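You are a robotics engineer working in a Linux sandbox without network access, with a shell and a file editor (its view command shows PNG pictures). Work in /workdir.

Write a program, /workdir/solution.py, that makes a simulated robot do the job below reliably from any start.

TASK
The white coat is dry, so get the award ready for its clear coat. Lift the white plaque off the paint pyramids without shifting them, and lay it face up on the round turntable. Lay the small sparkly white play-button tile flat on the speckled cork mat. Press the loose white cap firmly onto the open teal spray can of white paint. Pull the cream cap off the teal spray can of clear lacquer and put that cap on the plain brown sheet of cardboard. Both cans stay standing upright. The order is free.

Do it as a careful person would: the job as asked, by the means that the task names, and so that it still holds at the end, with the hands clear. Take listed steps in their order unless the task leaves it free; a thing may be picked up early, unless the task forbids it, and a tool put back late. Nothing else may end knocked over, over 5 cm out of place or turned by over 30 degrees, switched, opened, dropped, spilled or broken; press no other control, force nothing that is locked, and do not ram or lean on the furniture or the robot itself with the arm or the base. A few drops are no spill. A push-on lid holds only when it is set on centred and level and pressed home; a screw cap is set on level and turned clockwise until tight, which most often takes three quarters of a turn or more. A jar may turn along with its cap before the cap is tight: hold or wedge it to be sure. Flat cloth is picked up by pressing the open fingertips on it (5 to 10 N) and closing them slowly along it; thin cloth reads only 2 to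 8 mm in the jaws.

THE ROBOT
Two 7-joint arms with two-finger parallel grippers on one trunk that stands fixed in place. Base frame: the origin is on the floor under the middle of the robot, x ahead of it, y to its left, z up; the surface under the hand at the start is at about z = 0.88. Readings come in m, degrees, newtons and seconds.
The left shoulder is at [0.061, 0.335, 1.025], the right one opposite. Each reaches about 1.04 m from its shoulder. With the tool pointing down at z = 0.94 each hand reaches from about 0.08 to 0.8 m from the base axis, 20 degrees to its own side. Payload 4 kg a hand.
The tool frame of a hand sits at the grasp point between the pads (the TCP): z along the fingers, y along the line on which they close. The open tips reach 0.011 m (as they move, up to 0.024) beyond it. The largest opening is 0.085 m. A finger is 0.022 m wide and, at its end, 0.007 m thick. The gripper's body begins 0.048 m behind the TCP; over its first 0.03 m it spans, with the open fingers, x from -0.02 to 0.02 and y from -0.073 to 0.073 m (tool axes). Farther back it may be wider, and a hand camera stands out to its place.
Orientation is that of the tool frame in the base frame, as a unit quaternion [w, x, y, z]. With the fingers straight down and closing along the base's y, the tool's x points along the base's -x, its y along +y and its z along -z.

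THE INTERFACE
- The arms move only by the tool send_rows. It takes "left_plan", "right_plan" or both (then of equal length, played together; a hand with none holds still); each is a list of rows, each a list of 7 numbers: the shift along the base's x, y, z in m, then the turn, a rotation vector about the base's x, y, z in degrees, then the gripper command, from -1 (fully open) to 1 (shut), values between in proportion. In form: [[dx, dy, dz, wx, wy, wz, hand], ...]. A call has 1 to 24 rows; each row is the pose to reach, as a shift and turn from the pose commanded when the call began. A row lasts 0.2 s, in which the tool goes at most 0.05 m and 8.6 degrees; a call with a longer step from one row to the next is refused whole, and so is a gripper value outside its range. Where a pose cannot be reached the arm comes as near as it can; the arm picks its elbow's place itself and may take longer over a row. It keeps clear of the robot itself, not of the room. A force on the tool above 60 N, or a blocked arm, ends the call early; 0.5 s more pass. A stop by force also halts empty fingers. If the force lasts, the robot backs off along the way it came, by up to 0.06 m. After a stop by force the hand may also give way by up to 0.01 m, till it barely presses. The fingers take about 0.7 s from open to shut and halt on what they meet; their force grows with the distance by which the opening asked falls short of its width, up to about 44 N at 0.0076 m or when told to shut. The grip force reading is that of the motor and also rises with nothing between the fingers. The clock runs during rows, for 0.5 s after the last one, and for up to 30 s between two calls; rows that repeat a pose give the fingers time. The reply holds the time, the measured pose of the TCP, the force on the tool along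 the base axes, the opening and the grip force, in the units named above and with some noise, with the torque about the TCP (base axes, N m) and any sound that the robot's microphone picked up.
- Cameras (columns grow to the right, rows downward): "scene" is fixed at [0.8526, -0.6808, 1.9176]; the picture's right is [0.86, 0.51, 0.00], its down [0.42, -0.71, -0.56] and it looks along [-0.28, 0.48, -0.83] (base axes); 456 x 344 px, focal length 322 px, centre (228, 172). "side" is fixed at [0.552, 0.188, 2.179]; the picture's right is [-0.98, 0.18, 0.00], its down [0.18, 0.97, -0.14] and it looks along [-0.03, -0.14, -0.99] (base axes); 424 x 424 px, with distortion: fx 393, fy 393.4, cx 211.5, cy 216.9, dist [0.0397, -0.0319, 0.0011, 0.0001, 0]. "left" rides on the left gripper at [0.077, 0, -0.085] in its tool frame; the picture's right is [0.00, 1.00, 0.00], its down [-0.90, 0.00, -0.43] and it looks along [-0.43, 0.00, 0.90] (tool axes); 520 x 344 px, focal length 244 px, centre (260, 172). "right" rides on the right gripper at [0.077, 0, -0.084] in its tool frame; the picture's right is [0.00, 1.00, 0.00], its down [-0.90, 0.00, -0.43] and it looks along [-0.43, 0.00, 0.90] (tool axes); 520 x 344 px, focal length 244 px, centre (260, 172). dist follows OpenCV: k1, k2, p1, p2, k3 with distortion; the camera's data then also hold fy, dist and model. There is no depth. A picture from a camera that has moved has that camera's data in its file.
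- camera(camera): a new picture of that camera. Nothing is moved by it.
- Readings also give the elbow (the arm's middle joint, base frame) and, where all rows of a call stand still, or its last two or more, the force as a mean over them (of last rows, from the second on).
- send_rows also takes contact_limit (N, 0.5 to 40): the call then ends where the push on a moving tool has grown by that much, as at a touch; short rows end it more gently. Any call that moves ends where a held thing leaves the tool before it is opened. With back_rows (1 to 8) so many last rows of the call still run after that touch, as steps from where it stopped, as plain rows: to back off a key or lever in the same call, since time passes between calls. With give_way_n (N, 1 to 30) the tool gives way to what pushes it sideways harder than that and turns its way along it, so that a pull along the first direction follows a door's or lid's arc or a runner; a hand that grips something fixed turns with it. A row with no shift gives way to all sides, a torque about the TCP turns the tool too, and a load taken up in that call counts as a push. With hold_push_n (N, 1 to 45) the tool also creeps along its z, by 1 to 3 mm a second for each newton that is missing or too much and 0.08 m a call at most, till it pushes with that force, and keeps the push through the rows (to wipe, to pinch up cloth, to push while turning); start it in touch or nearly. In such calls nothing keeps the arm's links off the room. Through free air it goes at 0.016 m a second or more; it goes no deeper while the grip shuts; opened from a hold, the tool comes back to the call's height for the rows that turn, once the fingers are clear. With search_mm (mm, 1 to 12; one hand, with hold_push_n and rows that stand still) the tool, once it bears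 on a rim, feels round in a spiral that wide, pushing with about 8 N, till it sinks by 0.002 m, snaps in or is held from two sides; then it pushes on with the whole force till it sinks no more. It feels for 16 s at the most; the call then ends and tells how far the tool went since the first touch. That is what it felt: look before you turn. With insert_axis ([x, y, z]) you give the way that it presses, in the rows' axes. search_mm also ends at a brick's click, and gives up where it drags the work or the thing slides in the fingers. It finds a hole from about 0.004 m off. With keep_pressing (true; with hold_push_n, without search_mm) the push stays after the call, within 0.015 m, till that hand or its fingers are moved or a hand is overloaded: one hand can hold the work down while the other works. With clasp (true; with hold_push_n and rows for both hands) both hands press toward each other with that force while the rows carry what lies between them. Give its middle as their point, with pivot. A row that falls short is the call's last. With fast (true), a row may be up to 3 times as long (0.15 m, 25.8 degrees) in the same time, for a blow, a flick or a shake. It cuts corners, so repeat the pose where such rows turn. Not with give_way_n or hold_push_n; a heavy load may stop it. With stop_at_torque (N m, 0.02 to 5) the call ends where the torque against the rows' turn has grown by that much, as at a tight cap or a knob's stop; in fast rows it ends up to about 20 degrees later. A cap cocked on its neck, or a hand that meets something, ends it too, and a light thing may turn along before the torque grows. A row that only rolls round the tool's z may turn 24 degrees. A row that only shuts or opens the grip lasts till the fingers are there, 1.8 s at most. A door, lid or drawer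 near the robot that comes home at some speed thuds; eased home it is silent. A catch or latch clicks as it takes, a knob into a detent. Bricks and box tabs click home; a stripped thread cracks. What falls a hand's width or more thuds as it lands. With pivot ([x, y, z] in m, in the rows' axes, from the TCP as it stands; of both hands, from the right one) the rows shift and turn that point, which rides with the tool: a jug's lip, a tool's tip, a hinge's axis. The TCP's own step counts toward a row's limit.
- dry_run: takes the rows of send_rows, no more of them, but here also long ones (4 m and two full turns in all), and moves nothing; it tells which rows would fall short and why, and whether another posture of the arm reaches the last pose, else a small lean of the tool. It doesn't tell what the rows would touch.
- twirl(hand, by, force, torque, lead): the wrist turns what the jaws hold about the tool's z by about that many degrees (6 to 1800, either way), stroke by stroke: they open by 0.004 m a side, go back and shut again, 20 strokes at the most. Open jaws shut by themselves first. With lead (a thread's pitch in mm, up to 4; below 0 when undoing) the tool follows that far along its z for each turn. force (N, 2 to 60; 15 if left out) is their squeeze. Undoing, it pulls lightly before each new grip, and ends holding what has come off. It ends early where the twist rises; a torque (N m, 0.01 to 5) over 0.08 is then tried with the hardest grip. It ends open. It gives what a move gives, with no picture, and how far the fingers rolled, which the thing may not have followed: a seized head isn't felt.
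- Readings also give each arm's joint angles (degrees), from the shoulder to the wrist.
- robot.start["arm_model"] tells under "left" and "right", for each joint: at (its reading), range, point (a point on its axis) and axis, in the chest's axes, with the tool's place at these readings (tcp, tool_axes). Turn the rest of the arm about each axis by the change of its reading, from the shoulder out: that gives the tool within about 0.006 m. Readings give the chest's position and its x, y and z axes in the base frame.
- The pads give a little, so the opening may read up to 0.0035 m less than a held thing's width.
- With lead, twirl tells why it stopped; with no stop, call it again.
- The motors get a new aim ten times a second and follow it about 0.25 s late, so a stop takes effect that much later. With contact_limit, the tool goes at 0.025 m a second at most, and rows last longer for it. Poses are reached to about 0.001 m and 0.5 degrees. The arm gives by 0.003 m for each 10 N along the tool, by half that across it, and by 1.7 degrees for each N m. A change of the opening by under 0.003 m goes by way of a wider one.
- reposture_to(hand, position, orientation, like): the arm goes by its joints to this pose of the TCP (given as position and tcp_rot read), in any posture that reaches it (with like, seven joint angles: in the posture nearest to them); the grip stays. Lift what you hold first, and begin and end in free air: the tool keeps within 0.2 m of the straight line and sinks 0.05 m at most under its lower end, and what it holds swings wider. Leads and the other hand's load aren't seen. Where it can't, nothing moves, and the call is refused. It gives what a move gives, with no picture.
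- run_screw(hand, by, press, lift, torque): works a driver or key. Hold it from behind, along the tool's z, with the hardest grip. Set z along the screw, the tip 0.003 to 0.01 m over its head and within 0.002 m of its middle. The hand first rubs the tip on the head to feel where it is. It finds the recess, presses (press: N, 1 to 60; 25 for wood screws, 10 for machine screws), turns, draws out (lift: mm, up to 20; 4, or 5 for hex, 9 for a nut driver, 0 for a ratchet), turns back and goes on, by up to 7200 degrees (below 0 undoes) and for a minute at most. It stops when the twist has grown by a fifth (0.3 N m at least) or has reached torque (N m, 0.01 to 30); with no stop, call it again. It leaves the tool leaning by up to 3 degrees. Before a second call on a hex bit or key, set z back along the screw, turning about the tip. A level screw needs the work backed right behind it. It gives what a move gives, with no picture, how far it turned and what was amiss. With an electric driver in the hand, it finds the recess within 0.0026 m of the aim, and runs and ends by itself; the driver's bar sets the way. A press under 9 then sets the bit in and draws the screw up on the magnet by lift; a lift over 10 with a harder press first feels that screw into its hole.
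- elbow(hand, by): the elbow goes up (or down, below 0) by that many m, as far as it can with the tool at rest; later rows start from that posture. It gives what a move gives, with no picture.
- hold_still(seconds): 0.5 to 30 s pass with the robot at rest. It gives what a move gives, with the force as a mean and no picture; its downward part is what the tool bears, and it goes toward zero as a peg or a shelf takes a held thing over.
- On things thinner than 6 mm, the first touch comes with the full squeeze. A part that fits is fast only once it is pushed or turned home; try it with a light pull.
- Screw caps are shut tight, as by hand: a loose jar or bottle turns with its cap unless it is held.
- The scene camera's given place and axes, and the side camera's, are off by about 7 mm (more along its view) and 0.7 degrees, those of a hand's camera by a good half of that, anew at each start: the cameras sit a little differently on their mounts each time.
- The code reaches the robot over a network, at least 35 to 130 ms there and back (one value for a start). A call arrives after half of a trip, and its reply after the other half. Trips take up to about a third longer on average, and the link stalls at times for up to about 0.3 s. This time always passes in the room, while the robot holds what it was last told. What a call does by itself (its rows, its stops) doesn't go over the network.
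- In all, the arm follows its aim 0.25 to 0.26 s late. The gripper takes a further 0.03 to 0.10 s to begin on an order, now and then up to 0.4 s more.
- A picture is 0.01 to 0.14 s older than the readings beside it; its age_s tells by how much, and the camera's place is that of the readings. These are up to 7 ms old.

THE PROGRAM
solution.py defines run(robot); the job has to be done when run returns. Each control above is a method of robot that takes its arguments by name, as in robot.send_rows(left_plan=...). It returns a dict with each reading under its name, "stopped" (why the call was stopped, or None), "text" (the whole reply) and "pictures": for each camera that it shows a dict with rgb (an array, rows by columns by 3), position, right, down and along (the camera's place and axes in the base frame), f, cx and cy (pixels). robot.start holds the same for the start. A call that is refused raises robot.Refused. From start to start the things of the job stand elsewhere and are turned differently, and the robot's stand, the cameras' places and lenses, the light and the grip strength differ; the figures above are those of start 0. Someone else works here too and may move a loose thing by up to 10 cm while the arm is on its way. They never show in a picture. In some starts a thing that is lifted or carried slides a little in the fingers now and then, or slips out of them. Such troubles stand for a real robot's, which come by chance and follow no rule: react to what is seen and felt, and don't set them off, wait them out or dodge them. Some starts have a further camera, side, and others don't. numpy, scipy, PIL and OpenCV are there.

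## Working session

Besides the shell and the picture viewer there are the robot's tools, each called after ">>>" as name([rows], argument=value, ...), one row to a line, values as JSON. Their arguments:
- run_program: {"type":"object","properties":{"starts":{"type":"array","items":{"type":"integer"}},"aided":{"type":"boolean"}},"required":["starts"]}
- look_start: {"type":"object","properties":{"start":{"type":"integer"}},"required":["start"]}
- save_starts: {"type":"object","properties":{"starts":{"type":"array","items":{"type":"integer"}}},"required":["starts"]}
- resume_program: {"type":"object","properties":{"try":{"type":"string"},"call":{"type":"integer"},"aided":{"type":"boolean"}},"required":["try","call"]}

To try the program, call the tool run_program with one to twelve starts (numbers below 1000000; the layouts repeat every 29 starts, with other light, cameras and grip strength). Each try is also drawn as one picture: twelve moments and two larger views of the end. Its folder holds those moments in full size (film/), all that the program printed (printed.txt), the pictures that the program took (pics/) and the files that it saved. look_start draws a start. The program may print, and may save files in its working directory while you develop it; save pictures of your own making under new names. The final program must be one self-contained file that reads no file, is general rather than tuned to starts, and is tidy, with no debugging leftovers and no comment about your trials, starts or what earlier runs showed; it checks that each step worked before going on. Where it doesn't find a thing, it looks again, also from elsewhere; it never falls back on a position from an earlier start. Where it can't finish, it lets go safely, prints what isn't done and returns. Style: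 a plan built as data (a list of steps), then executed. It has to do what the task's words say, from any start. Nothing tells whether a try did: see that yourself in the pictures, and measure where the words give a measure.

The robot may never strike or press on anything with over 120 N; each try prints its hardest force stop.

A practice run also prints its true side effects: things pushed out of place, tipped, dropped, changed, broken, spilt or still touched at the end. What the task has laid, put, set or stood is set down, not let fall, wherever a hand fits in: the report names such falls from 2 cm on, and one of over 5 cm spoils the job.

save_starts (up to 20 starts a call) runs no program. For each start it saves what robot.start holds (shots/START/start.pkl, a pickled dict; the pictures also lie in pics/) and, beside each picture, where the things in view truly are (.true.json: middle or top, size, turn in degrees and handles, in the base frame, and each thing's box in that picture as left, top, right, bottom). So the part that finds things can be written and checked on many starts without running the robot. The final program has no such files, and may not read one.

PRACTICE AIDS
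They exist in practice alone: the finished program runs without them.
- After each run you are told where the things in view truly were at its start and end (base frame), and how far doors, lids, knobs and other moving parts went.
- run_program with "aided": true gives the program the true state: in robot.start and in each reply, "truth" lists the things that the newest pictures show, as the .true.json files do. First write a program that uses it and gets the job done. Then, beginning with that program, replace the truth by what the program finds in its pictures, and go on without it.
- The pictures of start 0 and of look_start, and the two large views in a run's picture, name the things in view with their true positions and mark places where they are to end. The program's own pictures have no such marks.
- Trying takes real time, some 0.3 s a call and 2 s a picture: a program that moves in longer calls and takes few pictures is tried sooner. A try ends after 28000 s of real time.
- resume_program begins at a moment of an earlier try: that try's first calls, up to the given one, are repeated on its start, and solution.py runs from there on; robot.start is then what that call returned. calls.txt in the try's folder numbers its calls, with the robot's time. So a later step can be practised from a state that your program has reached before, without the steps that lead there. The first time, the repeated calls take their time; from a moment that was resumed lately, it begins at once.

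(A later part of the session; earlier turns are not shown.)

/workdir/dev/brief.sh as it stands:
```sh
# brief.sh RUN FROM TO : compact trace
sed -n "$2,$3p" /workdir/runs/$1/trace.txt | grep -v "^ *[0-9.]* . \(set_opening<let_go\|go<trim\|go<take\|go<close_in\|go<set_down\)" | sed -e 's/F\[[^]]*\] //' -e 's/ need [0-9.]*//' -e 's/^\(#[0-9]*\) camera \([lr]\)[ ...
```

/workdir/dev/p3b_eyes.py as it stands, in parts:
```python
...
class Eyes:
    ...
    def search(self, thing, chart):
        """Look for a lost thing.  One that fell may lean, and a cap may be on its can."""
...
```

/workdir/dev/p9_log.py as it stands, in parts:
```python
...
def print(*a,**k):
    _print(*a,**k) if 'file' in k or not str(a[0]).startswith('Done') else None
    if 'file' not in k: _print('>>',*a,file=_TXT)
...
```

```bash
cd /workdir/dev; sed -n "176,330p" ../runs/022_start144/trace.txt | sed -e 's/ J\[[^]]*\] Esag[^ ]*//' -e 's/ need [0-9.]*//' -e 's/\(<[a-z_]*<[a-z_]*\)<[a-z_<]*/\1/' | grep -v "overlook\|close_in\|look<look\|= look OK\|go<take\|trim<\|withdraw" | cut -c1-175 | head -75; echo; grep -h -B4 "tile has slipped" ../runs/0{16,17,21}*/trace.txt | grep "held thing\|carry\|lift" | sed -e 's/ J\[[^]]*\]//' -e 's/\(<[a-z_]*<[a-z_]*\)<[a-z_<]*/\1/' | grep -v camera | cut -c1-150
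```

```text
 245.0 L set_opening<take<lay_tile n2 p[0.2989, 0.265, 0.9087] h-13 t1 F[0.4, 0.7, -0.3] op0.0852  
 248.1 L go<travel<choose n1 p[0.3199, 0.2589, 0.998] h-13 t-0 F[0.3, 0.7, 0.2] op0.0852  
 250.1 L go<travel<choose n1 p[0.2919, 0.2366, 0.9987] h-13 t-0 F[0.1, 0.2, 0.4] op0.0852  
 256.0 L feel<take<lay_tile n9 p[0.2923, 0.2364, 0.8983] h-13 t-0 F[-0.9, 0.5, 0.2] op0.0852  
 258.1 L set_opening<take<lay_tile n2 p[0.2923, 0.2364, 0.8986] h-13 t-0 F[0.5, 0.8, 0.5] op0.0695  
 259.8 L set_opening<take<lay_tile n2 p[0.2924, 0.2366, 0.8988] h-13 t-0 F[-0.5, -0.3, -0.6] op0.0654  
 260.8 L go<lift<lay_tile n2 p[0.2923, 0.2368, 0.9122] h-13 t-0 F[-0.2, -0.5, 1.1] op0.0654  
#44 camera left picture<look_in_hand<lift tile [tile [0.293, 0.236, 0.883]->[0.293, 0.236, 0.897] yaw -13.0 tilt 0]
   = look_in_hand OK [0.65 0.63] moved 0.7 tile mid [0.2929, 0.2373, 0.8963] yaw 166 lean 0.0 err -0.1,1.3,-0.7 truetilt 0
 264.7 L go<travel<carry n10 p[0.3295, 0.4582, 0.919] h-13 t-0 F[-0.5, 0.4, -0.4] op0.0  stopped in row 10 (left hand): the held thing left the tool; the commanded pose is now
>> Trouble: the tile has slipped from the fingers.
 267.5 L set_opening<empty_hand n2 p[0.3288, 0.4555, 0.9785] h-13 t-0 F[-0.9, 0.0, -0.2] op0.0853  
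#45 camera left picture<find<approach tile [tile [0.293, 0.236, 0.897]->[0.329, 0.454, 0.888] yaw -15.0 tilt 0]
#46 camera left picture<find<approach tile
#47 camera left picture<find<approach tile
   = search OK [0.80 0.76 0.76] moved 15.8 tile mid [0.3291, 0.4546, 0.8877] yaw 166 lean 0.0 err 0.1,0.6,-0.3 truetilt 0
 297.8 L go<travel<choose n16 p[0.3308, 0.4536, 1.0029] h-14 t-0 F[0.6, 0.4, 0.5] op0.0853  
 300.2 L raise_elbow<travel<choose n0 p[0.3306, 0.4537, 1.0029] h-14 t0 F[-0.3, -0.1, -0.4] op0.0853  
 306.6 L feel<take<lay_tile n9 p[0.3296, 0.454, 0.9018] h-14 t0 F[0.1, 0.6, -0.6] op0.0853  
 309.3 L set_opening<take<lay_tile n2 p[0.3301, 0.4555, 0.9034] h-14 t0 F[-0.5, 0.0, -0.1] op0.0692  
 311.0 L set_opening<take<lay_tile n2 p[0.3299, 0.4552, 0.9041] h-14 t0 F[-0.4, 0.3, 0.3] op0.065  
 312.0 L go<lift<lay_tile n2 p[0.3302, 0.4551, 0.9178] h-14 t0 F[1.2, 0.7, 0.4] op0.0575  
#50 camera left picture<look_in_hand<lift tile
   = look_in_hand OK [0.69 0.62] moved 13.5 tile mid [0.33, 0.4559, 0.888] yaw 166 lean 0.2 err 0.0,0.9,-0.0 truetilt 0
 313.9 L go<travel<carry n1 p[0.3302, 0.4547, 0.9178] h-14 t0 F[-0.2, -1.7, 0.3] op0.0001  stopped in row 1 (left hand): the held thing left the tool; the commanded pose is no
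>> Trouble: the tile has slipped from the fingers.
 316.6 L set_opening<empty_hand n2 p[0.3292, 0.4548, 0.9776] h-14 t0 F[0.2, -0.1, 0.2] op0.0852  
#51 camera left picture<find<approach tile
#52 camera left picture<find<approach tile
#53 camera left picture<find<approach tile
   = search OK [0.80 0.76 0.76] moved 0.9 tile mid [0.3292, 0.4551, 0.8877] yaw 166 lean 0.0 err -0.8,0.1,-0.3 truetilt 0
 347.0 L go<travel<choose n14 p[0.3294, 0.457, 1.0035] h-14 t-0 F[0.3, 0.3, 0.9] op0.0852  
 349.3 L raise_elbow<travel<choose n0 p[0.3289, 0.4571, 1.0033] h-14 t-0 F[0.2, 0.5, -0.3] op0.0852  
 355.7 L feel<take<lay_tile n9 p[0.3296, 0.4556, 0.9029] h-14 t0 F[-0.6, 0.4, 0.4] op0.0852  
 357.6 L set_opening<take<lay_tile n2 p[0.3296, 0.4556, 0.903] h-14 t0 F[-0.4, -0.2, 0.4] op0.0692  
 359.3 L set_opening<take<lay_tile n2 p[0.3299, 0.4555, 0.9039] h-14 t-0 F[0.7, 1.0, 3.5] op0.0648  
 360.3 L go<lift<lay_tile n2 p[0.3288, 0.4563, 0.917] h-14 t-0 F[0.0, 0.1, 0.3] op0.0648  
#56 camera left picture<look_in_hand<lift tile [tile [0.33, 0.455, 0.888]->[0.329, 0.456, 0.901] yaw -14.0 tilt 0]
   = look_in_hand OK [0.65 0.63] moved 1.7 tile mid [0.3298, 0.4563, 0.9012] yaw 166 lean 0.0 err 0.8,0.3,0.2 truetilt 0
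 362.1 L go<travel<carry n1 p[0.3293, 0.4568, 0.9158] h-14 t-0 F[0.1, -0.8, -0.4] op0.0648  
 363.5 L raise_elbow<travel<carry n0 p[0.3292, 0.457, 0.9161] h-14 t-0 F[0.1, 0.7, -0.1] op0.0648  
#57 camera left picture<look_in_hand<carry tile
   = look_in_hand OK [0.66 0.64] moved 0.8 tile mid [0.3302, 0.4572, 0.9007] yaw 166 lean 0.0 err 1.2,1.2,0.7 truetilt 0
 366.6 L go<travel<carry n4 p[0.3241, 0.405, 0.9158] h-14 t-0 F[0.1, 0.7, -0.3] op0.0648  
#59 camera left picture<look_in_hand<carry tile [tile [0.329, 0.456, 0.9]->[0.324, 0.405, 0.9] yaw -14.0 tilt 0]
   = look_in_hand OK [0.66 0.63] moved 0.6 tile mid [0.3251, 0.4051, 0.8999] yaw 166 lean 0.1 err 1.1,0.1,-0.1 truetilt 0
   = look FAIL [0.28] moved 0.0 mat mid [0.3262, 0.405, 0.8825] yaw 100 lean 0.0 err 4.2,-3.0,0.5 truetilt 0
#61 camera left picture<find<look mat [tile [0.324, 0.405, 0.9]->[0.206, 0.461, 1.139] yaw -25.0 tilt 15]
#62 camera left picture<find<look mat [tile [0.206, 0.461, 1.139]->[0.192, 0.294, 1.112] yaw 40.0 tilt 25]
#63 camera left picture<find<look mat [tile [0.192, 0.294, 1.112]->[0.252, 0.297, 1.138] yaw 55.0 tilt 15]
   = search OK [0.64 0.46 0.39] moved 6.0 mat mid [0.3212, 0.4083, 0.8825] yaw -170 lean 0.0 err -0.8,0.3,0.5 truetilt 0
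 383.5 L go<travel<carry n15 p[0.2789, 0.3416, 1.1533] h54 t8 F[-0.7, 0.7, 0.2] op0.0 thud stopped in row 4 (left hand): the held thing left the tool; the commanded pose is no
>> Trouble: the tile has slipped from the fingers.
 386.2 L set_opening<empty_hand n2 p[0.2734, 0.3347, 1.2117] h54 t8 F[0.9, -0.6, -0.5] op0.0852  
#64 camera left picture<find<approach tile [tile [0.252, 0.297, 1.138]->[0.283, 0.342, 0.888] yaw 53.0 tilt 0]
   dry can_follow<route<travel left hand would fall short: row 4, 5 (row 4: the arm would meet the robot's body; short by 0.046 m and 11.0 degrees; another posture of the arm 
   dry can_follow<route<travel left hand would fall short: row 4, 5 (row 4: the arm would meet the robot's body; short by 0.043 m and 7.0 degrees; another posture of the arm r
   dry can_follow<route<travel left hand would fall short: row 2 (row 2: joint 3, 6 at its end (1 is at the shoulder); short by 0.006 m and 2.0 degrees; another posture of the
   dry can_follow<route<travel left hand would fall short: row 2 (row 2: joint 3, 6 at its end (1 is at the shoulder); short by 0.006 m and 1.0 degrees; another posture of the
   dry can_follow<route<travel left hand would fall short: row 2 (row 2: joint 3, 6 at its end (1 is at the shoulder); short by 0.005 m and 0.0 degrees; another posture of the
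#65 camera left picture<find<approach tile
#66 camera left picture<find<approach tile
   = search OK [0.79 0.76 0.76] moved 250.0 tile mid [0.2824, 0.3418, 0.8877] yaw 53 lean 0.0 err -0.6,-0.2,-0.3 truetilt 0
 409.5 L go<travel<park n9 p[0.3015, 0.599, 1.2087] h45 t15 F[0.6, 0.1, 0.6] op0.0852  
 412.6 L go<travel<choose n11 p[0.2835, 0.34, 1.0024] h53 t0 F[-0.2, -1.0, -0.3] op0.0852  
 414.6 L raise_elbow<travel<choose n0 p[0.2839, 0.3402, 1.0023] h53 t0 F[0.7, -0.1, -0.3] op0.0852  
 416.3 L raise_elbow<travel<choose n0 p[0.2838, 0.3402, 1.0024] h53 t0 F[-0.6, -0.5, -0.5] op0.0852  
 422.6 L feel<take<lay_tile n9 p[0.2828, 0.341, 0.9033] h53 t0 F[0.1, 0.4, -0.5] op0.0852  
 425.4 L set_opening<take<lay_tile n2 p[0.2816, 0.3425, 0.9024] h53 t0 F[0.1, 0.5, 0.3] op0.069  
 427.1 L set_opening<take<lay_tile n2 p[0.2822, 0.3427, 0.9037] h53 t0 F[-0.8, 1.3, 3.9] op0.0651  
 428.0 L go<lift<lay_tile n2 p[0.2819, 0.3429, 0.9172] h53 t0 F[-0.9, 0.2, -0.3] op0.0651  
#69 camera left picture<look_in_hand<lift tile [tile [0.283, 0.342, 0.888]->[0.282, 0.342, 0.901] yaw 53.0 tilt 0]
   = look_in_hand OK [0.61 0.60] moved 2.3 tile mid [0.2824, 0.3443, 0.9018] yaw 53 lean 0.0 err 0.4,2.3,0.8 truetilt 0
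 430.8 L go<travel<carry n6 p[0.3207, 0.4069, 0.9157] h53 t0 F[0.5, 0.2, 0.2] op0.0651  
#70 camera left picture<look_in_hand<carry tile [tile [0.282, 0.342, 0.901]->[0.321, 0.406, 0.9] yaw 53.0 tilt 0]

 199.1 L go<lift<lay_tile n2 p[0.3199, 0.1629, 0.9115] h-1 t-1 F[0.8, -0.3, -0.8] op0.0649  
 203.2 L go<travel<carry n14 p[0.4093, 0.3532, 0.9195] h-1 t-2 F[-0.8, -1.1, -1.2] op0.0  stopped in row 11 (left hand): the held thing left the tool;
 249.7 L feel<set_down<lay n14 p[0.3835, 0.4143, 0.915] h-2 t0 F[-0.4, 0.0, 11.9] op0.0002  stopped in row 5 (left hand): the held thing left the tool
 108.0 L go<lift<lay_tile n2 p[0.3311, 0.151, 0.9111] h-57 t-1 F[-0.6, -0.5, -0.1] op0.0651  
 112.8 L go<travel<carry n14 p[0.2897, 0.4868, 0.9185] h-57 t-1 F[0.0, 0.1, -0.1] op0.0002  stopped in row 14 (left hand): the held thing left the too
 106.3 L go<lift<lay_tile n2 p[0.4089, 0.0771, 0.9117] h-96 t-0 F[-0.7, 0.8, 0.4] op0.0649 Esag0.01,gap0.131  
 111.6 L go<travel<carry n20 p[0.4441, 0.4666, 0.9206] h-67 t1 F[0.1, -0.2, 0.4] op0.0 Esag0.01,gap0.131  stopped in row 17 (left hand): the held thin
 110.7 L go<lift<lay_tile n2 p[0.3391, 0.0898, 0.9122] h-129 t-1 F[-0.3, -0.2, -0.7] op0.065 Esag0.01,gap0.132  
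 115.9 L go<travel<carry n14 p[0.3956, 0.3993, 0.916] h-79 t-2 F[0.0, 0.8, -0.7] op0.0005 Esag0.00,gap0.134  stopped in row 14 (left hand): the held t
```

```bash
cd /workdir/dev; n=$(grep -n "pull_cap_off" ../runs/022_start124/trace.txt | head -1 | cut -d: -f1); sed -n "$n,\$p" ../runs/022_start124/trace.txt | sed -e 's/ need [0-9.]*//' -e 's/\(<[a-z_]*<[a-z_]*\)<[a-z_<]*/\1/' | grep -v "go<lower_sideways\|go<take\|trim<\|withdraw\|^#[0-9]* camera.*can$" | cut -c1-200 | head -130
```

```text
 357.4 R go<close_in<approach n1 p[0.7281, -0.5122, 0.9799] h18 t78 F[-0.3, 0.0, -0.5] op0.0852 J[-31, 46, 6, 102, -117, 64, 150] Esag0.00,gap0.122  
   = look OK [0.60] moved 0.2 lacquer can mid [0.7853, -0.4945, 0.983] yaw 0 lean 0.0 err 1.3,0.5,13.0 truetilt 0
 361.1 R feel<take<shift_can n9 p[0.7855, -0.4948, 0.9674] h18 t78 F[0.5, 0.2, 0.2] op0.0852 J[-27, 50, 5, 94, -121, 59, 147] Esag0.00,gap0.119  
 363.1 R set_opening<take<shift_can n2 p[0.7853, -0.4952, 0.9678] h18 t78 F[0.0, 0.3, -0.2] op0.0703 J[-27, 50, 5, 94, -121, 59, 147] Esag0.00,gap0.120  
 364.8 R set_opening<take<shift_can n2 p[0.7852, -0.4952, 0.9678] h18 t78 F[0.1, -0.7, -1.2] op0.0655 J[-27, 50, 5, 94, -121, 59, 147] Esag0.00,gap0.120  
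 365.6 R go<lift<shift_can n1 p[0.7851, -0.4949, 0.9742] h18 t78 F[-0.8, 0.3, -3.6] op0.0655 J[-27, 50, 5, 94, -120, 59, 146] Esag0.00,gap0.120  
#58 camera right picture<look_in_hand<lift lacquer can [lacquer can [0.784, -0.495, 0.97]->[0.784, -0.495, 0.978] yaw 53.0 tilt 0] [cream cap [0.784, -0.495, 1.061]->[0.784, -0.495, 1.069] yaw 53.0 ti
   = look_in_hand OK [0.59 0.52] moved 3.3 lacquer can mid [0.7833, -0.4953, 0.9918] yaw -0 lean 0.2 err -0.7,-0.3,13.8 truetilt 0
 369.0 R go<travel<carry n6 p[0.7099, -0.4065, 0.9811] h18 t79 F[0.2, -0.4, 6.7] op0.0652 J[-22, 42, 3, 116, -132, 65, 163] Esag-0.00,gap0.124  
#59 camera right picture<look_in_hand<carry lacquer can [lacquer can [0.784, -0.495, 0.978]->[0.713, -0.405, 0.97] yaw 44.0 tilt 0] [cream cap [0.784, -0.495, 1.069]->[0.713, -0.405, 1.061] yaw 44.0 t
   = look_in_hand OK [0.55 0.55] moved 14.5 lacquer can mid [0.7118, -0.4054, 0.9848] yaw -0 lean 0.2 err -1.2,-0.4,14.8 truetilt 0
 370.8 R go<set_down<shift_can n1 p[0.7071, -0.4085, 0.9869] h18 t79 F[-0.3, 0.0, -3.6] op0.0652 J[-22, 41, 3, 116, -131, 65, 162] Esag0.00,gap0.124  
 371.6 R go<set_down<shift_can n1 p[0.7075, -0.4088, 0.9873] h18 t79 F[0.2, 0.2, -4.3] op0.0652 J[-22, 41, 3, 116, -132, 66, 162] Esag0.00,gap0.124  
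 373.4 R feel<set_down<shift_can n12 p[0.7068, -0.4089, 0.981] h18 t79 F[0.4, -1.1, -1.7] op0.0652 J[-22, 42, 3, 117, -132, 66, 163] Esag-0.00,gap0.124  stopped in row 7 (right hand): the force on the
 374.8 R set_opening<let_go<set_down n2 p[0.7068, -0.4088, 0.981] h18 t79 F[0.7, 1.0, 0.0] op0.085 J[-22, 42, 4, 117, -132, 66, 163] Esag-0.00,gap0.124  
 376.0 R go<let_go<set_down n3 p[0.6687, -0.4205, 0.9888] h17 t79 F[-0.4, -0.3, 0.3] op0.085 J[-25, 40, 5, 122, -128, 70, 164] Esag0.00,gap0.125  
#60 camera right picture<look<look lacquer can [lacquer can [0.713, -0.405, 0.97]->[0.71, -0.408, 0.97] yaw 44.0 tilt 0] [cream cap [0.713, -0.405, 1.061]->[0.71, -0.408, 1.061] yaw 44.0 tilt 0]
   = look OK [0.67] moved 3.0 lacquer can mid [0.7118, -0.4074, 0.983] yaw -0 lean 0.0 err 1.8,0.6,13.0 truetilt 0
 382.2 R go<travel<park n17 p[0.3001, -0.5996, 1.2114] h-45 t15 F[0.5, -0.4, -0.5] op0.085 J[-72, -3, -20, 81, -2, 87, 6] Esag0.00,gap0.135  
 387.3 L go<travel<choose n20 p[0.5982, -0.256, 1.2114] h-44 t48 F[1.2, 0.5, -0.1] op0.0854 J[32, 44, -53, 39, 54, 61, -23] Esag0.03,gap0.123  
 389.3 L go<travel<choose n3 p[0.6409, -0.3291, 1.136] h-49 t50 F[-0.2, -0.4, -1.2] op0.0854 J[38, 57, -54, 28, 57, 54, -15] Esag0.03,gap0.116  
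 391.5 L raise_elbow<travel<choose n0 p[0.6411, -0.3289, 1.1359] h-49 t50 F[-0.1, -0.1, 0.0] op0.0854 J[43, 53, -22, 28, 23, 49, -7] Esag0.00,gap0.119  
   = look OK [0.64] moved 2.1 lacquer can mid [0.71, -0.4085, 0.983] yaw -0 lean 0.0 err 0.0,-0.5,13.0 truetilt 0
 401.5 L raise_elbow<lower_sideways<close_in n0 p[0.6446, -0.3362, 0.9879] h-49 t78 F[-0.4, 0.4, 0.0] op0.0854 J[55, 56, 13, 76, 5, -30, -15] Esag-0.00,gap0.105  
   = look OK [0.68] moved 0.8 lacquer can mid [0.7104, -0.4092, 0.983] yaw -0 lean 0.0 err 0.4,-1.2,13.0 truetilt 0
 403.6 L go<close_in<approach n1 p[0.6706, -0.3658, 0.9783] h-49 t78 F[0.5, 0.8, 0.1] op0.0854 J[54, 61, 12, 65, 6, -25, -16] Esag-0.00,gap0.086  
   = look OK [0.64] moved 0.8 lacquer can mid [0.7097, -0.4088, 0.983] yaw -0 lean 0.0 err -0.3,-0.8,13.0 truetilt 0
 407.2 L feel<take<pull_cap_off n9 p[0.7089, -0.4092, 0.967] h-49 t78 F[-0.1, -0.4, 0.2] op0.0854 J[51, 70, 9, 45, 8, -14, -17] Esag-0.00,gap0.065  
 410.1 L set_opening<take<pull_cap_off n2 p[0.7089, -0.4092, 0.9678] h-49 t78 F[-0.8, -0.7, 0.2] op0.0701 J[51, 70, 9, 45, 8, -14, -17] Esag-0.00,gap0.065  
 411.7 L set_opening<take<pull_cap_off n2 p[0.7092, -0.4088, 0.968] h-49 t78 F[-0.6, -0.3, 0.5] op0.0657 J[51, 70, 9, 45, 8, -14, -17] Esag-0.00,gap0.065  
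 415.1 R go<travel<choose n12 p[0.6684, -0.3783, 1.1566] h-37 t30 F[-0.6, 0.5, -0.9] op0.085 J[-16, 29, -41, 61, 44, 78, -57] Esag0.02,gap0.130  
 416.6 R raise_elbow<travel<choose n0 p[0.6685, -0.3776, 1.1563] h-36 t30 F[-0.1, -0.3, 0.1] op0.085 J[-8, 26, -24, 62, 33, 74, -52] Esag0.00,gap0.131  
   = look OK [0.58] moved 0.4 lacquer can mid [0.7093, -0.4088, 0.983] yaw -0 lean 0.0 err 0.3,0.2,13.0 truetilt 0
 418.0 R go<close_in<approach n1 p[0.6851, -0.3899, 1.1208] h-36 t30 F[-0.4, 0.1, 0.3] op0.085 J[-9, 28, -23, 64, 34, 69, -52] Esag0.00,gap0.130  
   = look OK [0.56] moved 0.5 lacquer can mid [0.7096, -0.4085, 0.983] yaw -0 lean 0.0 err 0.6,0.5,13.0 truetilt 0
 421.6 R feel<take<pull_cap_off n9 p[0.7091, -0.4091, 1.0687] h-37 t30 F[-0.2, -0.1, 0.3] op0.085 J[-10, 32, -21, 67, 35, 62, -53] Esag0.01,gap0.128  
 423.6 R set_opening<take<pull_cap_off n2 p[0.7092, -0.4089, 1.0691] h-36 t30 F[-0.3, 0.0, -0.1] op0.0704 J[-10, 32, -21, 67, 35, 62, -53] Esag0.01,gap0.129  
 425.3 R set_opening<take<pull_cap_off n2 p[0.7091, -0.4088, 1.0693] h-36 t30 F[0.4, -1.6, 0.0] op0.0651 J[-10, 32, -21, 67, 35, 62, -53] Esag0.01,gap0.129  
 427.4 R go<pull_cap_off n8 p[0.7096, -0.4076, 1.0936] h-36 t30 F[-0.2, 0.8, -0.6] op0.0651 J[-9, 32, -21, 63, 34, 66, -51] Esag0.01,gap0.129 pop 
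 428.8 R go<pull_cap_off n4 p[0.7088, -0.4075, 1.1377] h-36 t30 F[-0.6, -0.6, -0.1] op0.0651 J[-9, 31, -21, 56, 33, 73, -47] Esag0.01,gap0.129  
#66 camera right picture<look_in_hand<pull_cap_off cream cap [cream cap [0.709, -0.409, 1.061]->[0.709, -0.408, 1.13] yaw 44.0 tilt 0]
   = look_in_hand OK [0.58 0.52] moved 0.2 cream cap mid [0.7092, -0.4073, 1.13] yaw 0 lean 0.1 err 0.2,0.7,-0.0 truetilt 0
 430.7 L set_opening<let_go<pull_cap_off n2 p[0.7098, -0.4096, 0.9692] h-49 t78 F[0.3, -0.1, 0.5] op0.0849 J[51, 70, 9, 44, 9, -13, -17] Esag-0.01,gap0.067  
 431.9 L go<let_go<pull_cap_off n3 p[0.6828, -0.3795, 0.9767] h-49 t78 F[0.6, 0.0, -0.4] op0.0849 J[53, 63, 11, 59, 6, -21, -16] Esag0.00,gap0.081  
 438.5 L go<travel<park n20 p[0.4107, 0.253, 1.2098] h8 t40 F[0.2, -0.4, 0.2] op0.0849 J[150, 26, 152, 105, -9, 58, -5] Esag0.03,gap0.130  
 441.4 L go<travel<park n8 p[0.3001, 0.5993, 1.2096] h45 t15 F[0.5, -0.2, -0.2] op0.0849 J[92, 5, 151, 83, -6, 87, 12] Esag0.00,gap0.135  
 446.8 R go<travel<carry n20 p[0.5641, -0.4748, 0.9508] h-38 t30 F[-0.5, 0.6, 0.8] op0.0651 J[-18, 21, -14, 109, 43, 31, -65] Esag0.00,gap0.132  
 448.1 R go<travel<carry n4 p[0.5031, -0.5322, 0.9446] h-39 t30 F[-0.3, -0.5, -0.9] op0.0651 J[-29, 16, -13, 118, 40, 22, -56] Esag0.00,gap0.133  
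#67 camera right picture<look_in_hand<carry cream cap [cream cap [0.709, -0.408, 1.13]->[0.503, -0.532, 0.937] yaw 41.0 tilt 0]
   = look_in_hand OK [0.62 0.55] moved 0.4 cream cap mid [0.5032, -0.5318, 0.9368] yaw -2 lean 0.1 err 0.2,0.2,-0.2 truetilt 0
#68 camera right picture<look<look cardboard
   = look OK [0.52] moved 2.5 cardboard mid [0.5058, -0.5306, 0.8805] yaw 96 lean 0.0 err -0.2,3.4,-0.5 truetilt 0
 450.2 R go<set_down<lay n1 p[0.5057, -0.5314, 0.9449] h-39 t30 F[0.6, 1.0, 0.3] op0.0651 J[-28, 16, -13, 117, 40, 23, -56] Esag0.00,gap0.133  
 451.0 R go<set_down<lay n1 p[0.5065, -0.5305, 0.927] h-39 t30 F[0.5, 0.2, 0.1] op0.0651 J[-25, 18, -9, 119, 45, 19, -62] Esag0.00,gap0.133  
 453.4 R feel<set_down<lay n14 p[0.5057, -0.5296, 0.9141] h-39 t30 F[0.7, 0.2, 0.0] op0.0651 J[-22, 19, -6, 120, 48, 17, -65] Esag0.00,gap0.133  stopped in row 9 (right hand): the force on the tool ch
 455.0 R set_opening<let_go<set_down n2 p[0.5051, -0.5305, 0.9142] h-39 t30 F[0.4, -0.8, -0.4] op0.0855 J[-22, 19, -6, 120, 48, 17, -65] Esag0.00,gap0.133  
 456.1 R go<let_go<set_down n3 p[0.49, -0.5175, 0.9488] h-39 t30 F[-0.5, -0.2, 0.0] op0.0855 J[-26, 13, -12, 120, 40, 22, -58] Esag0.00,gap0.134  
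#69 camera right picture<look<look cream cap [cream cap [0.504, -0.532, 0.937]->[0.505, -0.531, 0.906] yaw 41.0 tilt 0]
   = look OK [0.62] moved 1.4 cream cap mid [0.5055, -0.5306, 0.9064] yaw -2 lean 0.0 err 0.5,0.4,0.4 truetilt 0
 461.2 R go<travel<choose n9 p[0.6293, -0.3545, 1.1362] h-37 t50 F[-0.2, 0.4, 0.2] op0.0855 J[-5, 16, -29, 94, 61, 57, -86] Esag0.00,gap0.133  
   = look OK [0.67] moved 0.7 lacquer can mid [0.7089, -0.4085, 0.983] yaw -0 lean 0.0 err -0.1,0.5,13.0 truetilt 0
   = look OK [0.65] moved 0.4 lacquer can mid [0.7085, -0.4083, 0.983] yaw -0 lean 0.0 err -0.5,0.7,13.0 truetilt 0
 469.4 R go<close_in<approach n1 p[0.6614, -0.3738, 0.9804] h-37 t78 F[0.5, 0.5, 1.2] op0.0855 J[12, 42, -12, 118, 117, 74, -157] Esag0.00,gap0.099  
   = look OK [0.62] moved 0.4 lacquer can mid [0.7084, -0.408, 0.983] yaw -0 lean 0.0 err -0.6,1.0,13.0 truetilt 0
 473.1 R feel<take<shift_can n9 p[0.7081, -0.4095, 0.9677] h-37 t78 F[-0.2, -0.2, -0.3] op0.0855 J[7, 45, -10, 111, 123, 69, -156] Esag0.00,gap0.083  
 476.1 R set_opening<take<shift_can n2 p[0.7086, -0.4081, 0.9677] h-37 t78 F[-0.2, 0.3, 0.4] op0.0699 J[7, 45, -10, 111, 123, 70, -156] Esag0.00,gap0.080  
 477.3 R set_opening<take<shift_can n2 p[0.7087, -0.4081, 0.9679] h-37 t78 F[0.0, 0.3, 0.3] op0.0648 J[7, 45, -10, 111, 123, 70, -156] Esag-0.00,gap0.082  
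 478.2 R go<lift<shift_can n1 p[0.7085, -0.4076, 0.9747] h-37 t78 F[1.0, 0.0, -4.6] op0.0648 J[7, 44, -10, 111, 123, 69, -155] Esag0.00,gap0.089  
#73 camera right picture<look_in_hand<lift lacquer can [lacquer can [0.709, -0.409, 0.97]->[0.709, -0.408, 0.978] yaw 44.0 tilt 0]
   = look_in_hand OK [0.57 0.52] moved 0.6 lacquer can mid [0.7088, -0.4074, 0.9901] yaw -0 lean 0.3 err -0.2,0.6,12.1 truetilt 0
 481.7 R go<travel<carry n6 p[0.7852, -0.4954, 0.9822] h-37 t78 F[-1.7, 0.5, 4.4] op0.065 J[-2, 48, -7, 99, 131, 57, -151] Esag-0.00,gap0.091  
#74 camera right picture<look_in_hand<carry lacquer can [lacquer can [0.709, -0.408, 0.978]->[0.775, -0.488, 0.971] yaw 30.0 tilt 2]
   = look_in_hand OK [0.33 0.26] moved 12.9 lacquer can mid [0.7779, -0.4904, 0.9882] yaw 0 lean 0.4 err 2.9,-2.4,17.2 truetilt 2
 484.1 R go<set_down<shift_can n1 p[0.793, -0.4996, 0.9854] h-37 t78 F[0.1, 0.1, -3.0] op0.065 J[-3, 48, -7, 97, 131, 55, -150] Esag0.00,gap0.095  
 484.9 R go<set_down<shift_can n1 p[0.7921, -0.499, 0.9857] h-37 t78 F[0.5, 0.1, -5.1] op0.065 J[-3, 48, -7, 97, 131, 56, -150] Esag0.00,gap0.096  
 486.5 R feel<set_down<shift_can n12 p[0.7922, -0.4989, 0.9824] h-37 t78 F[0.3, -0.6, -2.3] op0.065 J[-3, 48, -7, 97, 131, 56, -150] Esag0.00,gap0.092  stopped in row 5 (right hand): the force on the 
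 488.6 R set_opening<let_go<set_down n2 p[0.792, -0.4982, 0.9825] h-37 t78 F[-2.2, 1.0, 1.0] op0.0852 J[-3, 48, -7, 97, 131, 56, -150] Esag0.00,gap0.092  
 489.8 R go<let_go<set_down n3 p[0.7603, -0.4758, 0.989] h-37 t78 F[-0.5, -1.1, 0.7] op0.0852 J[-1, 45, -8, 104, 130, 60, -152] Esag0.00,gap0.100  
#75 camera right picture<look<look lacquer can [lacquer can [0.775, -0.488, 0.971]->[0.779, -0.489, 0.97] yaw 31.0 tilt 0]
   = look OK [0.59] moved 8.7 lacquer can mid [0.7789, -0.4881, 0.983] yaw 0 lean 0.0 err -0.1,0.9,13.0 truetilt 0
 495.6 R go<travel<park n15 p[0.2997, -0.5989, 1.2103] h-45 t15 F[0.9, 0.5, 0.5] op0.0852 J[-19, -5, 26, 82, 1, 86, 1] Esag0.00,gap0.135  
 499.5 L go<travel<overlook n11 p[0.4801, 0.2219, 1.1831] h-15 t25 F[-0.1, 0.1, -1.2] op0.0849 J[108, 13, 115, 90, -21, 72, 22] Esag0.01,gap0.134  
   = look OK [0.64] moved 0.3 white can mid [0.5699, 0.197, 0.983] yaw 0 lean 0.0 err -0.1,-2.0,13.0 truetilt 0
 502.9 L go<travel<overlook n10 p[0.363, 0.5292, 1.0867] h33 t25 F[-0.1, 0.2, -0.1] op0.0849 J[98, 14, 148, 114, -18, 55, 24] Esag0.01,gap0.134  
#77 camera left picture<look<look tile
   = look OK [0.75] moved 0.3 tile mid [0.443, 0.5778, 0.8877] yaw 122 lean 0.0 err 0.0,-1.2,-0.3 truetilt 0
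 504.4 L go<travel<overlook n1 p[0.3625, 0.5268, 1.0818] h33 t25 F[1.4, 0.5, -0.8] op0.0849 J[98, 15, 148, 115, -18, 54, 24] Esag0.01,gap0.134  
#78 camera left picture<look<look mat
   = look OK [0.67] moved 0.3 mat mid [0.442, 0.576, 0.8825] yaw 79 lean 0.0 err -0.0,-1.0,0.5 truetilt 0
 507.5 L go<travel<park n7 p[0.3007, 0.6012, 1.2092] h45 t15 F[0.9, 0.1, 0.7] op0.0849 J[89, 5, 148, 82, -6, 87, 13] Esag0.00,gap0.135  
 510.3 R go<travel<overlook n10 p[0.3696, -0.3074, 1.1154] h5 t25 F[0.4, 0.4, 0.6] op0.0852 J[0, -18, -2, 113, -1, 60, 3] Esag0.00,gap0.133  
#79 camera right picture<look<look plaque
   = look OK [0.73] moved 0.6 plaque mid [0.4624, -0.3007, 0.9176] yaw -0 lean 0.0 err 0.4,-0.7,-0.4 truetilt 0
 513.2 R go<travel<overlook n1 p[0.369, -0.3074, 1.0914] h5 t25 F[0.1, -0.1, -0.5] op0.0852 J[0, -18, -2, 117, -1, 55, 3] Esag-0.00,gap0.133  
#80 camera right picture<look<look turntable
   = look OK [0.69] moved 0.4 turntable mid [0.4596, -0.3003, 0.894] yaw -0 lean 0.0 err -0.4,-0.3,-8.0 truetilt None
 516.2 R go<travel<overlook n8 p[0.4222, -0.493, 1.1053] h-24 t25 F[0.1, 0.2, -0.5] op0.0852 J[-11, -6, 11, 106, 1, 54, -1] Esag0.00,gap0.135  
#81 camera right picture<look<look cream cap
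   = look OK [0.71] moved 0.2 cream cap mid [0.5055, -0.5305, 0.9064] yaw -2 lean 0.0 err 0.5,0.5,0.4 truetilt 0
 519.1 R go<travel<overlook n8 p[0.6906, -0.4676, 1.1805] h-12 t25 F[-0.5, -0.4, 0.6] op0.0852 J[-8, 29, 8, 46, -5, 78, 2] Esag0.00,gap0.129  
   = look OK [0.65] moved 0.9 lacquer can mid [0.7797, -0.4884, 0.983] yaw 0 lean 0.0 err 0.7,0.6,13.0 truetilt 0
 522.9 R go<travel<overlook n9 p[0.4224, -0.4926, 1.0783] h-24 t25 F[0.5, -0.7, -0.3] op0.0852 J[-11, -5, 11, 110, 1, 49, 0] Esag-0.00,gap0.135  
#83 camera right picture<look<look cardboard
   = look OK [0.63] moved 1.4 cardboard mid [0.5057, -0.532, 0.8805] yaw 96 lean 0.0 err -0.3,2.0,-0.5 truetilt 0
 526.0 R go<travel<park n7 p[0.3011, -0.599, 1.2104] h-45 t15 F[-0.8, -0.5, -0.2] op0.0852 J[-21, -4, 25, 82, 1, 87, 1] Esag0.00,gap0.135  
>> Done: press the white cap onto the can of white paint
>> Done: lay the tile on the cork mat
>> Done: lay the plaque on the turntable
>> Done: pull the cream cap off the can of lacquer
>> Done: put the cream cap on the cardboard
>> Done: leave the can of lacquer standing in its place
cpu 156.531054934
```

```bash
cd /workdir/runs; for f in 0{10,12,16,17,21,22}*/trace.txt; do grep -H "look_in_hand OK" $f | awk '{for(i=1;i<=NF;i++) if($i=="moved" && $(i+1)>5) print}' | sed -e 's/trace.txt: *= look_in_hand OK//' -e 's/need [0-9.]* //' -e 's/mid \[[^]]*\]//' ; done | cut -c1-150
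```

```text
010_start12/ [0.43 0.45] moved 5.2 white cap  yaw 13 lean 12.7 err -3.7,4.9,0.3 truetilt 4
010_start13/ [0.59 0.52] moved 24.2 white cap  yaw 0 lean 0.0 err -0.2,-2.5,-0.1 truetilt 0
012_start13/ [0.58 0.50] moved 6.6 white cap  yaw 81 lean 0.3 err 290.5,-431.4,0.7 truetilt 0
012_start13/ [0.62 0.55] moved 5.6 white cap  yaw 107 lean 0.0 err 240.5,-445.0,189.3 truetilt 0
016_start66/ [0.63 0.60] moved 12.7 plaque  yaw -0 lean 0.0 err 0.1,-0.8,1.7 truetilt 3
016_start66/ [0.57 0.53] moved 20.1 lacquer can  yaw 0 lean 0.5 err -1.1,-0.9,13.6 truetilt 0
017_start13/ [0.59 0.55] moved 33.7 cream cap  yaw -2 lean 0.4 err 0.5,0.4,0.0 truetilt 0
017_start22/ [0.66 0.61] moved 5.4 plaque  yaw -90 lean 0.1 err -0.1,-0.2,1.2 truetilt 1
017_start22/ [0.63 0.63] moved 11.3 plaque  yaw -45 lean 3.7 err 0.3,0.1,1.2 truetilt 4
017_start67/ [0.53 0.47] moved 11.8 lacquer can  yaw 0 lean 0.1 err -1.4,-1.0,14.1 truetilt 0
021_start103/ [0.60 0.60] moved 7.5 plaque  yaw -0 lean 1.4 err -0.3,0.7,-0.6 truetilt 1
021_start96/ [0.60 0.48] moved 28.7 cream cap  yaw -14 lean 0.2 err -0.6,-0.0,0.5 truetilt 0
021_start96/ [0.52 0.49] moved 13.4 lacquer can  yaw 0 lean 0.3 err -0.9,-0.8,12.6 truetilt 0
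022_start124/ [0.55 0.55] moved 14.5 lacquer can  yaw -0 lean 0.2 err -1.2,-0.4,14.8 truetilt 0
022_start124/ [0.33 0.26] moved 12.9 lacquer can  yaw 0 lean 0.4 err 2.9,-2.4,17.2 truetilt 2
022_start139/ [0.58 0.56] moved 11.2 plaque  yaw -0 lean 0.1 err 0.2,-0.3,1.1 truetilt 2
022_start144/ [0.69 0.62] moved 13.5 tile  yaw 166 lean 0.2 err 0.0,0.9,-0.0 truetilt 0
022_start144/ [0.59 0.58] moved 13.9 lacquer can  yaw 0 lean 0.4 err -1.6,-1.4,14.9 truetilt 0
```

```bash
cd /workdir/runs; for r in 016_start66 017_start67 021_start96 022_start144; do echo $r; grep -B4 -A5 "look_in_hand OK.*moved [12][0-9]\.. lacquer" $r/trace.txt | sed -e 's/ J\[[^]]*\]//' -e 's/ need [0-9.]*//' -e 's/\(<[a-z_]*<[a-z_]*\)<[a-z_<]*/\1/' -e 's/\[cream cap.*//' | cut -c1-170; done
```

```text
016_start66
#35 camera right picture<look_in_hand<lift lacquer can [lacquer can [0.784, -0.495, 0.97]->[0.784, -0.496, 0.976] yaw 54.0 tilt 0] 
   = look_in_hand OK [0.53 0.45] moved 2.3 lacquer can mid [0.7828, -0.4967, 0.9892] yaw 0 lean 0.3 err -1.2,-0.7,13.2 truetilt 0
 179.3 R go<travel<carry n6 p[0.7112, -0.4081, 0.9817] h18 t78 F[0.9, -1.8, 5.7] op0.0656  
#36 camera right picture<look_in_hand<carry lacquer can [lacquer can [0.784, -0.496, 0.976]->[0.724, -0.404, 0.971] yaw 49.0 tilt 0] 
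   = look_in_hand OK [0.57 0.53] moved 20.1 lacquer can mid [0.7229, -0.4049, 0.9846] yaw 0 lean 0.5 err -1.1,-0.9,13.6 truetilt 0
>> Trouble: the lacquer can has slid far in the fingers.
 182.1 R set_opening<let_go<empty_hand n2 p[0.711, -0.408, 0.9818] h17 t78 F[-0.1, -0.3, -0.1] op0.0852  
 183.3 R go<let_go<empty_hand n3 p[0.6737, -0.4191, 0.9837] h17 t78 F[1.1, -0.3, -0.4] op0.0852  
 184.2 R go<withdraw<let_go n2 p[0.618, -0.4369, 0.9935] h17 t78 F[0.2, 0.5, -0.3] op0.0852  
 189.5 R go<travel<park n17 p[0.301, -0.6008, 1.2096] h-45 t15 F[0.0, 0.2, 0.1] op0.0852  
017_start67
#58 camera right picture<look_in_hand<lift lacquer can [lacquer can [0.624, -0.475, 0.97]->[0.625, -0.476, 0.978] yaw -171.0 tilt 0]
   = look_in_hand OK [0.59 0.54] moved 1.6 lacquer can mid [0.6239, -0.4766, 0.9893] yaw -0 lean 0.2 err -1.1,-0.6,11.3 truetilt 0
 349.7 R go<travel<carry n6 p[0.6688, -0.5455, 0.9795] h16 t78 F[-1.5, 2.3, 5.1] op0.0651  
#59 camera right picture<look_in_hand<carry lacquer can [lacquer can [0.625, -0.476, 0.978]->[0.663, -0.547, 0.97] yaw -176.0 tilt 0]
   = look_in_hand OK [0.53 0.47] moved 11.8 lacquer can mid [0.6616, -0.548, 0.9841] yaw 0 lean 0.1 err -1.4,-1.0,14.1 truetilt 0
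 352.2 R go<set_down<shift_can n1 p[0.6751, -0.5447, 0.9861] h16 t78 F[-1.2, 1.5, -4.4] op0.0651  
 352.9 R go<set_down<shift_can n1 p[0.6751, -0.5448, 0.9861] h16 t78 F[-0.9, -0.1, -4.1] op0.0651  
 354.6 R feel<set_down<shift_can n12 p[0.6752, -0.544, 0.9798] h16 t78 F[-0.2, 1.1, -2.9] op0.0651  stopped in row 6 (right hand): the force on the tool changed by as muc
 356.7 R set_opening<let_go<set_down n2 p[0.6763, -0.5435, 0.9787] h16 t78 F[-0.1, 0.5, -1.2] op0.085  
 357.9 R go<let_go<set_down n3 p[0.6386, -0.5531, 0.9873] h16 t78 F[-0.8, -0.6, -0.3] op0.085  
021_start96
#54 camera right picture<look_in_hand<lift lacquer can [lacquer can [0.623, -0.474, 0.97]->[0.624, -0.473, 0.977] yaw -171.0 tilt 0]
   = look_in_hand OK [0.55 0.50] moved 1.2 lacquer can mid [0.6226, -0.4739, 0.9894] yaw -0 lean 0.1 err -1.4,-0.9,12.4 truetilt 0
 329.0 R go<travel<carry n6 p[0.6674, -0.5445, 0.9809] h16 t78 F[-0.9, 2.1, 8.2] op0.0647 Esag0.00,gap0.088  
#55 camera right picture<look_in_hand<carry lacquer can [lacquer can [0.624, -0.473, 0.977]->[0.666, -0.545, 0.971] yaw -174.0 tilt 0]
   = look_in_hand OK [0.52 0.49] moved 13.4 lacquer can mid [0.6651, -0.5458, 0.9836] yaw 0 lean 0.3 err -0.9,-0.8,12.6 truetilt 0
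 330.9 R go<set_down<shift_can n1 p[0.6703, -0.5443, 0.9852] h16 t78 F[-1.5, 0.2, -5.3] op0.0647 Esag0.00,gap0.094  
 331.7 R go<set_down<shift_can n1 p[0.6703, -0.5437, 0.9865] h16 t78 F[-1.6, 0.2, -4.7] op0.0647 Esag0.00,gap0.094  
 333.8 R feel<set_down<shift_can n12 p[0.6707, -0.5435, 0.9808] h16 t78 F[0.4, 1.6, -1.0] op0.0647 Esag0.00,gap0.088  stopped in row 8 (right hand): the force on the tool
 335.0 R set_opening<let_go<set_down n2 p[0.6711, -0.544, 0.9806] h16 t78 F[-0.5, 1.0, -0.6] op0.0852 Esag0.00,gap0.088  
 336.2 R go<let_go<set_down n3 p[0.6333, -0.5538, 0.9885] h16 t78 F[-0.4, -0.1, -0.2] op0.0852 Esag0.00,gap0.096  
022_start144
#82 camera right picture<look_in_hand<lift lacquer can [lacquer can [0.672, -0.626, 0.97]->[0.673, -0.627, 0.98] yaw -45.0 tilt 0] 
   = look_in_hand OK [0.60 0.53] moved 1.8 lacquer can mid [0.671, -0.6285, 0.9934] yaw -0 lean 0.0 err -2.0,-1.5,13.4 truetilt 0
 507.3 R go<travel<carry n8 p[0.5902, -0.4951, 0.9817] h20 t78 F[-1.1, -0.6, 6.5] op0.0653 Esag0.00,gap0.125  
#83 camera right picture<look_in_hand<carry lacquer can [lacquer can [0.673, -0.627, 0.98]->[0.595, -0.493, 0.97] yaw -43.0 tilt 0] 
   = look_in_hand OK [0.59 0.58] moved 13.9 lacquer can mid [0.5934, -0.4944, 0.9849] yaw 0 lean 0.4 err -1.6,-1.4,14.9 truetilt 0
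 509.2 R go<set_down<shift_can n1 p[0.586, -0.4979, 0.9887] h20 t78 F[-0.6, 0.5, -4.2] op0.0653 Esag0.00,gap0.126  
 509.9 R go<set_down<shift_can n1 p[0.5864, -0.4981, 0.989] h20 t78 F[-0.5, -0.2, -4.2] op0.0653 Esag-0.00,gap0.126  
 511.9 R feel<set_down<shift_can n12 p[0.5849, -0.4973, 0.9817] h20 t78 F[0.9, -1.1, 0.4] op0.0653 Esag0.00,gap0.125  stopped in row 7 (right hand): the force on the tool
 514.0 R set_opening<let_go<set_down n2 p[0.5851, -0.4973, 0.9811] h20 t78 F[0.9, -0.6, 0.2] op0.0855 Esag0.00,gap0.125  
 515.2 R go<let_go<set_down n3 p[0.5482, -0.5106, 0.9899] h20 t78 F[0.6, 0.2, -0.5] op0.0855 Esag-0.00,gap0.126  
```

```bash
cd /workdir/dev; cat p8_body.py mk_tests.py; grep -n "def tile_grasps" -A20 p4_job.py
```

```text
_survey=Job.survey
def _drop(self,arm):
    """let the load fall, as in a slip"""
    thing=arm.load.thing; arm.load=None; arm.set_opening(OPEN); thing.found,thing.fallen=False,True
    arm.go(arm.drawn_in(arm.pose.backed(0.06)),step=0.02)
def _staged(self):
    _survey(self)
    here=np.array([*self.link.robot.start['left_position'],*self.link.robot.start['right_position']])
    key=min(_MODES,key=lambda k:length(here-k)); mode=_MODES[key] if length(here-key)<0.014 else 'none'; print('MODE',mode)
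    T=self.things; L,R=self.arms['left'],self.arms['right']
    if mode in('side','upside'):
        cap=T['white cap']; self.mover.park(R)
        self.take(L,cap,lambda:self.round_grasps(L,cap,0.028,[(0,50.0),(0.2,60.0)])); self.lift(L,0.03); self.put_aside(L,(90.0,-90.0))
        if mode=='upside':
            self.take(L,cap,lambda:[g for g in self.righting_grasps(L,cap) if g.place.args in((0,50.0,0),(0,60.0,0),(180,-40.0,0))]); self.lift(L,0.03); self.put_aside(L,(180.0,))
        cap.found,cap.fallen=False,True
    if mode.startswith('capdrop'):
        cap=T['white cap']; self.mover.park(R); can=T['white can']
        self.take(L,cap,lambda:self.capping_grasps(L,cap,can)); self.lift(L,0.03); self.bring_beside(L,can)
        if mode=='capdrop_over':
            L.go(L.load.resting_on(can.point(z=CAN_RIM),L.pose.heading).raised(0.06),step=0.015)
        if mode=='capdrop_low':
            for h in(0.06,0.025): L.go(L.load.resting_on(can.point(z=CAN_RIM),L.pose.heading).raised(h),step=0.015)
        if mode=='capdrop_half':
            L.go(L.load.resting_on(can.point(z=CAN_RIM),L.pose.heading).raised(0.06).shifted(-0.03*level(L.pose.heading)),step=0.015)
        _drop(self,L)
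    if mode.startswith('plaque'):
        share=float(mode[6:]); p=T['plaque']; tt=T['turntable']; self.mover.park(L)
        self.take(R,p,lambda:self.plaque_grasps(R,p),(tt,self.pyramids)); self.lift(R,0.022)
        R.go(R.pose.shifted(share*(tt.foot-p.foot)*(1,1,0)),step=0.02); _drop(self,R)
    if mode=='can':
        can=T['lacquer can']; self.mover.park(L)
        self.take(R,can,lambda:self.can_grasps(R,can)); can.home=can.foot; self.lift(R,0.008); _drop(self,R)
    if mode.startswith('cream'):
        can=T['lacquer can']; cap=T['cream cap']; self.mover.park(L); self.pull_cap_off(R,cap,can)
        if mode=='cream_half': R.go(R.pose.shifted(-0.035*level(R.pose.heading)),step=0.015)
        _drop(self,R)
    if mode=='moved':
        dice=np.random.default_rng(int(here.sum()*1e4))
        def shift(t):
            for _ in range(50):
                d=dice.uniform(0.07,0.1)*level(dice.uniform(0,360))
                if all(o is t or o.height<0.01 or o.distance(t.middle+d)>0.04+t.radius for o in self.mover.obstacles() if not isinstance(o,Heap)): break
            t.foot=t.foot+d; print('SHIFT',t.name,d.round(3))
        for n in('white can','mat','turntable','cardboard','lacquer can','tile','white cap'): shift(T[n])
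    print('STAGED')
Job.survey=_staged
import pickle,sys
modes=eval(sys.argv[1]); key={}
for s,m in modes.items():
    st=pickle.load(open(f'/workdir/shots/{s}/start.pkl','rb')); key[tuple(round(v,2) for v in [*st['left_position'],*st['right_position']])]=m
open('p8_tests.py','w').write(f'\n\n_MODES={key!r}\n'+open('p8_body.py').read())
431:    def tile_grasps(self, arm, tile):
432-        """Across the tile, with the fingertips just off whatever it lies on."""
433-        width = 2 * tile.half[1]
434-
435-        def place(x, flip, tilt):
436-            depth = tip_reach(width) * np.cos(np.radians(tilt)) + 0.011 * np.sin(np.radians(tilt))
437-            at = tile.point(x, 0, depth + 0.0008)
438-            return Pose(at, arm.nearest_heading(tile.yaw + flip, at), tilt)
439-
440-        def blocked(x):
441-            tips = np.array([tile.point(x + along, side * 0.045, 0.002)
442-                             for along, side in product((-0.011, 0.011), (-1, 1))])
443-            return any(other.distance(tips).min() < 0.001 for other in self.eyes.others(tile))
444-
445-        return [Grasp(partial(place, x, flip, tilt), width, 40 * abs(x) + tilt / 8 + 3 * blocked(x))
446-                for x, flip, tilt in product((0, -0.025, 0.025), (0, 180), (0, 10))]
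447-
448-    @staticmethod
449-    def round_grasps(arm, thing, height, tilts):
450-        """Across a standing cap or can, from any side; `tilts` holds pairs of cost and tilt."""
451-        def place(heading, tilt):
```

```bash
cd /workdir/runs; python3 - <<'E'
import re,glob,collections
import numpy as np
S=collections.defaultdict(list)
for f in glob.glob('0[12][0-9]_*/trace.txt'):
    L=open(f).read().split('\n')
    for i,l in enumerate(L[:-1]):
        if 'set_opening<take' in l and 'trim<' in L[i-1] and 'set_opening<take' in L[i+1]:
            def F(l):
                m=re.search(r' h(-?\d+) t(-?\d+) F\[([^]]*)\] op([\d.]+)',l); h,t=np.radians([int(m[1]),int(m[2])])
                z=np.array([np.sin(t)*np.cos(h),np.sin(t)*np.sin(h),-np.cos(t)]); return -np.array(eval(m[3]))@z,float(m[4])
            who=re.search(r'take<(\w+)',l)[1]; S[who].append((*F(l),*F(L[i+1]),f[:13]))
for k,v in S.items():
    a=np.array([x[:4] for x in v]); print(k,len(v),'stage1',np.round(np.sort(a[:,0])[-7:],1),'stage2',np.round(np.sort(a[:,2])[-7:],1),'op',np.round(np.sort(a[:,3])[[0,1,2,len(v)//2,-1]],4))
E
```

```text
_staged 22 stage1 [0.2 0.3 0.6 0.7 0.8 0.8 1.1] stage2 [0.4 0.7 0.8 0.8 0.8 2.1 2.9] op [0.0313 0.0316 0.0316 0.0647 0.0658]
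press_cap_on 71 stage1 [0.7 0.7 0.7 0.9 1.  1.1 1.2] stage2 [1.1 1.3 1.6 1.7 1.9 2.8 3.3] op [0.0492 0.0499 0.0501 0.0647 0.0657]
lay_tile 84 stage1 [ 6.3  7.8  8.2  9.   9.   9.1 10.1] stage2 [14.  17.9 21.4 25.5 25.8 25.9 28.7] op [0.     0.     0.     0.0649 0.0656]
lay_plaque 59 stage1 [0.7 0.8 0.9 0.9 0.9 1.  1.1] stage2 [0.8 0.9 1.1 1.2 1.2 2.1 2.7] op [0.0313 0.0314 0.0314 0.0316 0.0331]
pull_cap_off 118 stage1 [0.8 0.8 0.9 0.9 1.  1.1 1.1] stage2 [2.8 2.8 2.9 3.1 3.1 3.2 3.2] op [0.0633 0.0634 0.0635 0.0652 0.0663]
shift_can 50 stage1 [0.4 0.5 0.5 0.5 0.5 0.5 0.6] stage2 [0.6 0.6 0.8 0.8 1.2 1.3 1.6] op [0.0646 0.0646 0.0646 0.0654 0.0666]
stand_up 13 stage1 [0.1 0.2 0.3 0.3 0.4 0.4 0.6] stage2 [0.  0.  0.2 0.7 1.  1.3 2.5] op [0.0631 0.0635 0.0635 0.0639 0.0656]
lay_cap 11 stage1 [-0.1 -0.1  0.   0.1  0.1  0.1  0.5] stage2 [0.  0.2 0.3 0.4 0.4 0.7 2.2] op [0.     0.     0.0002 0.0637 0.0658]
```

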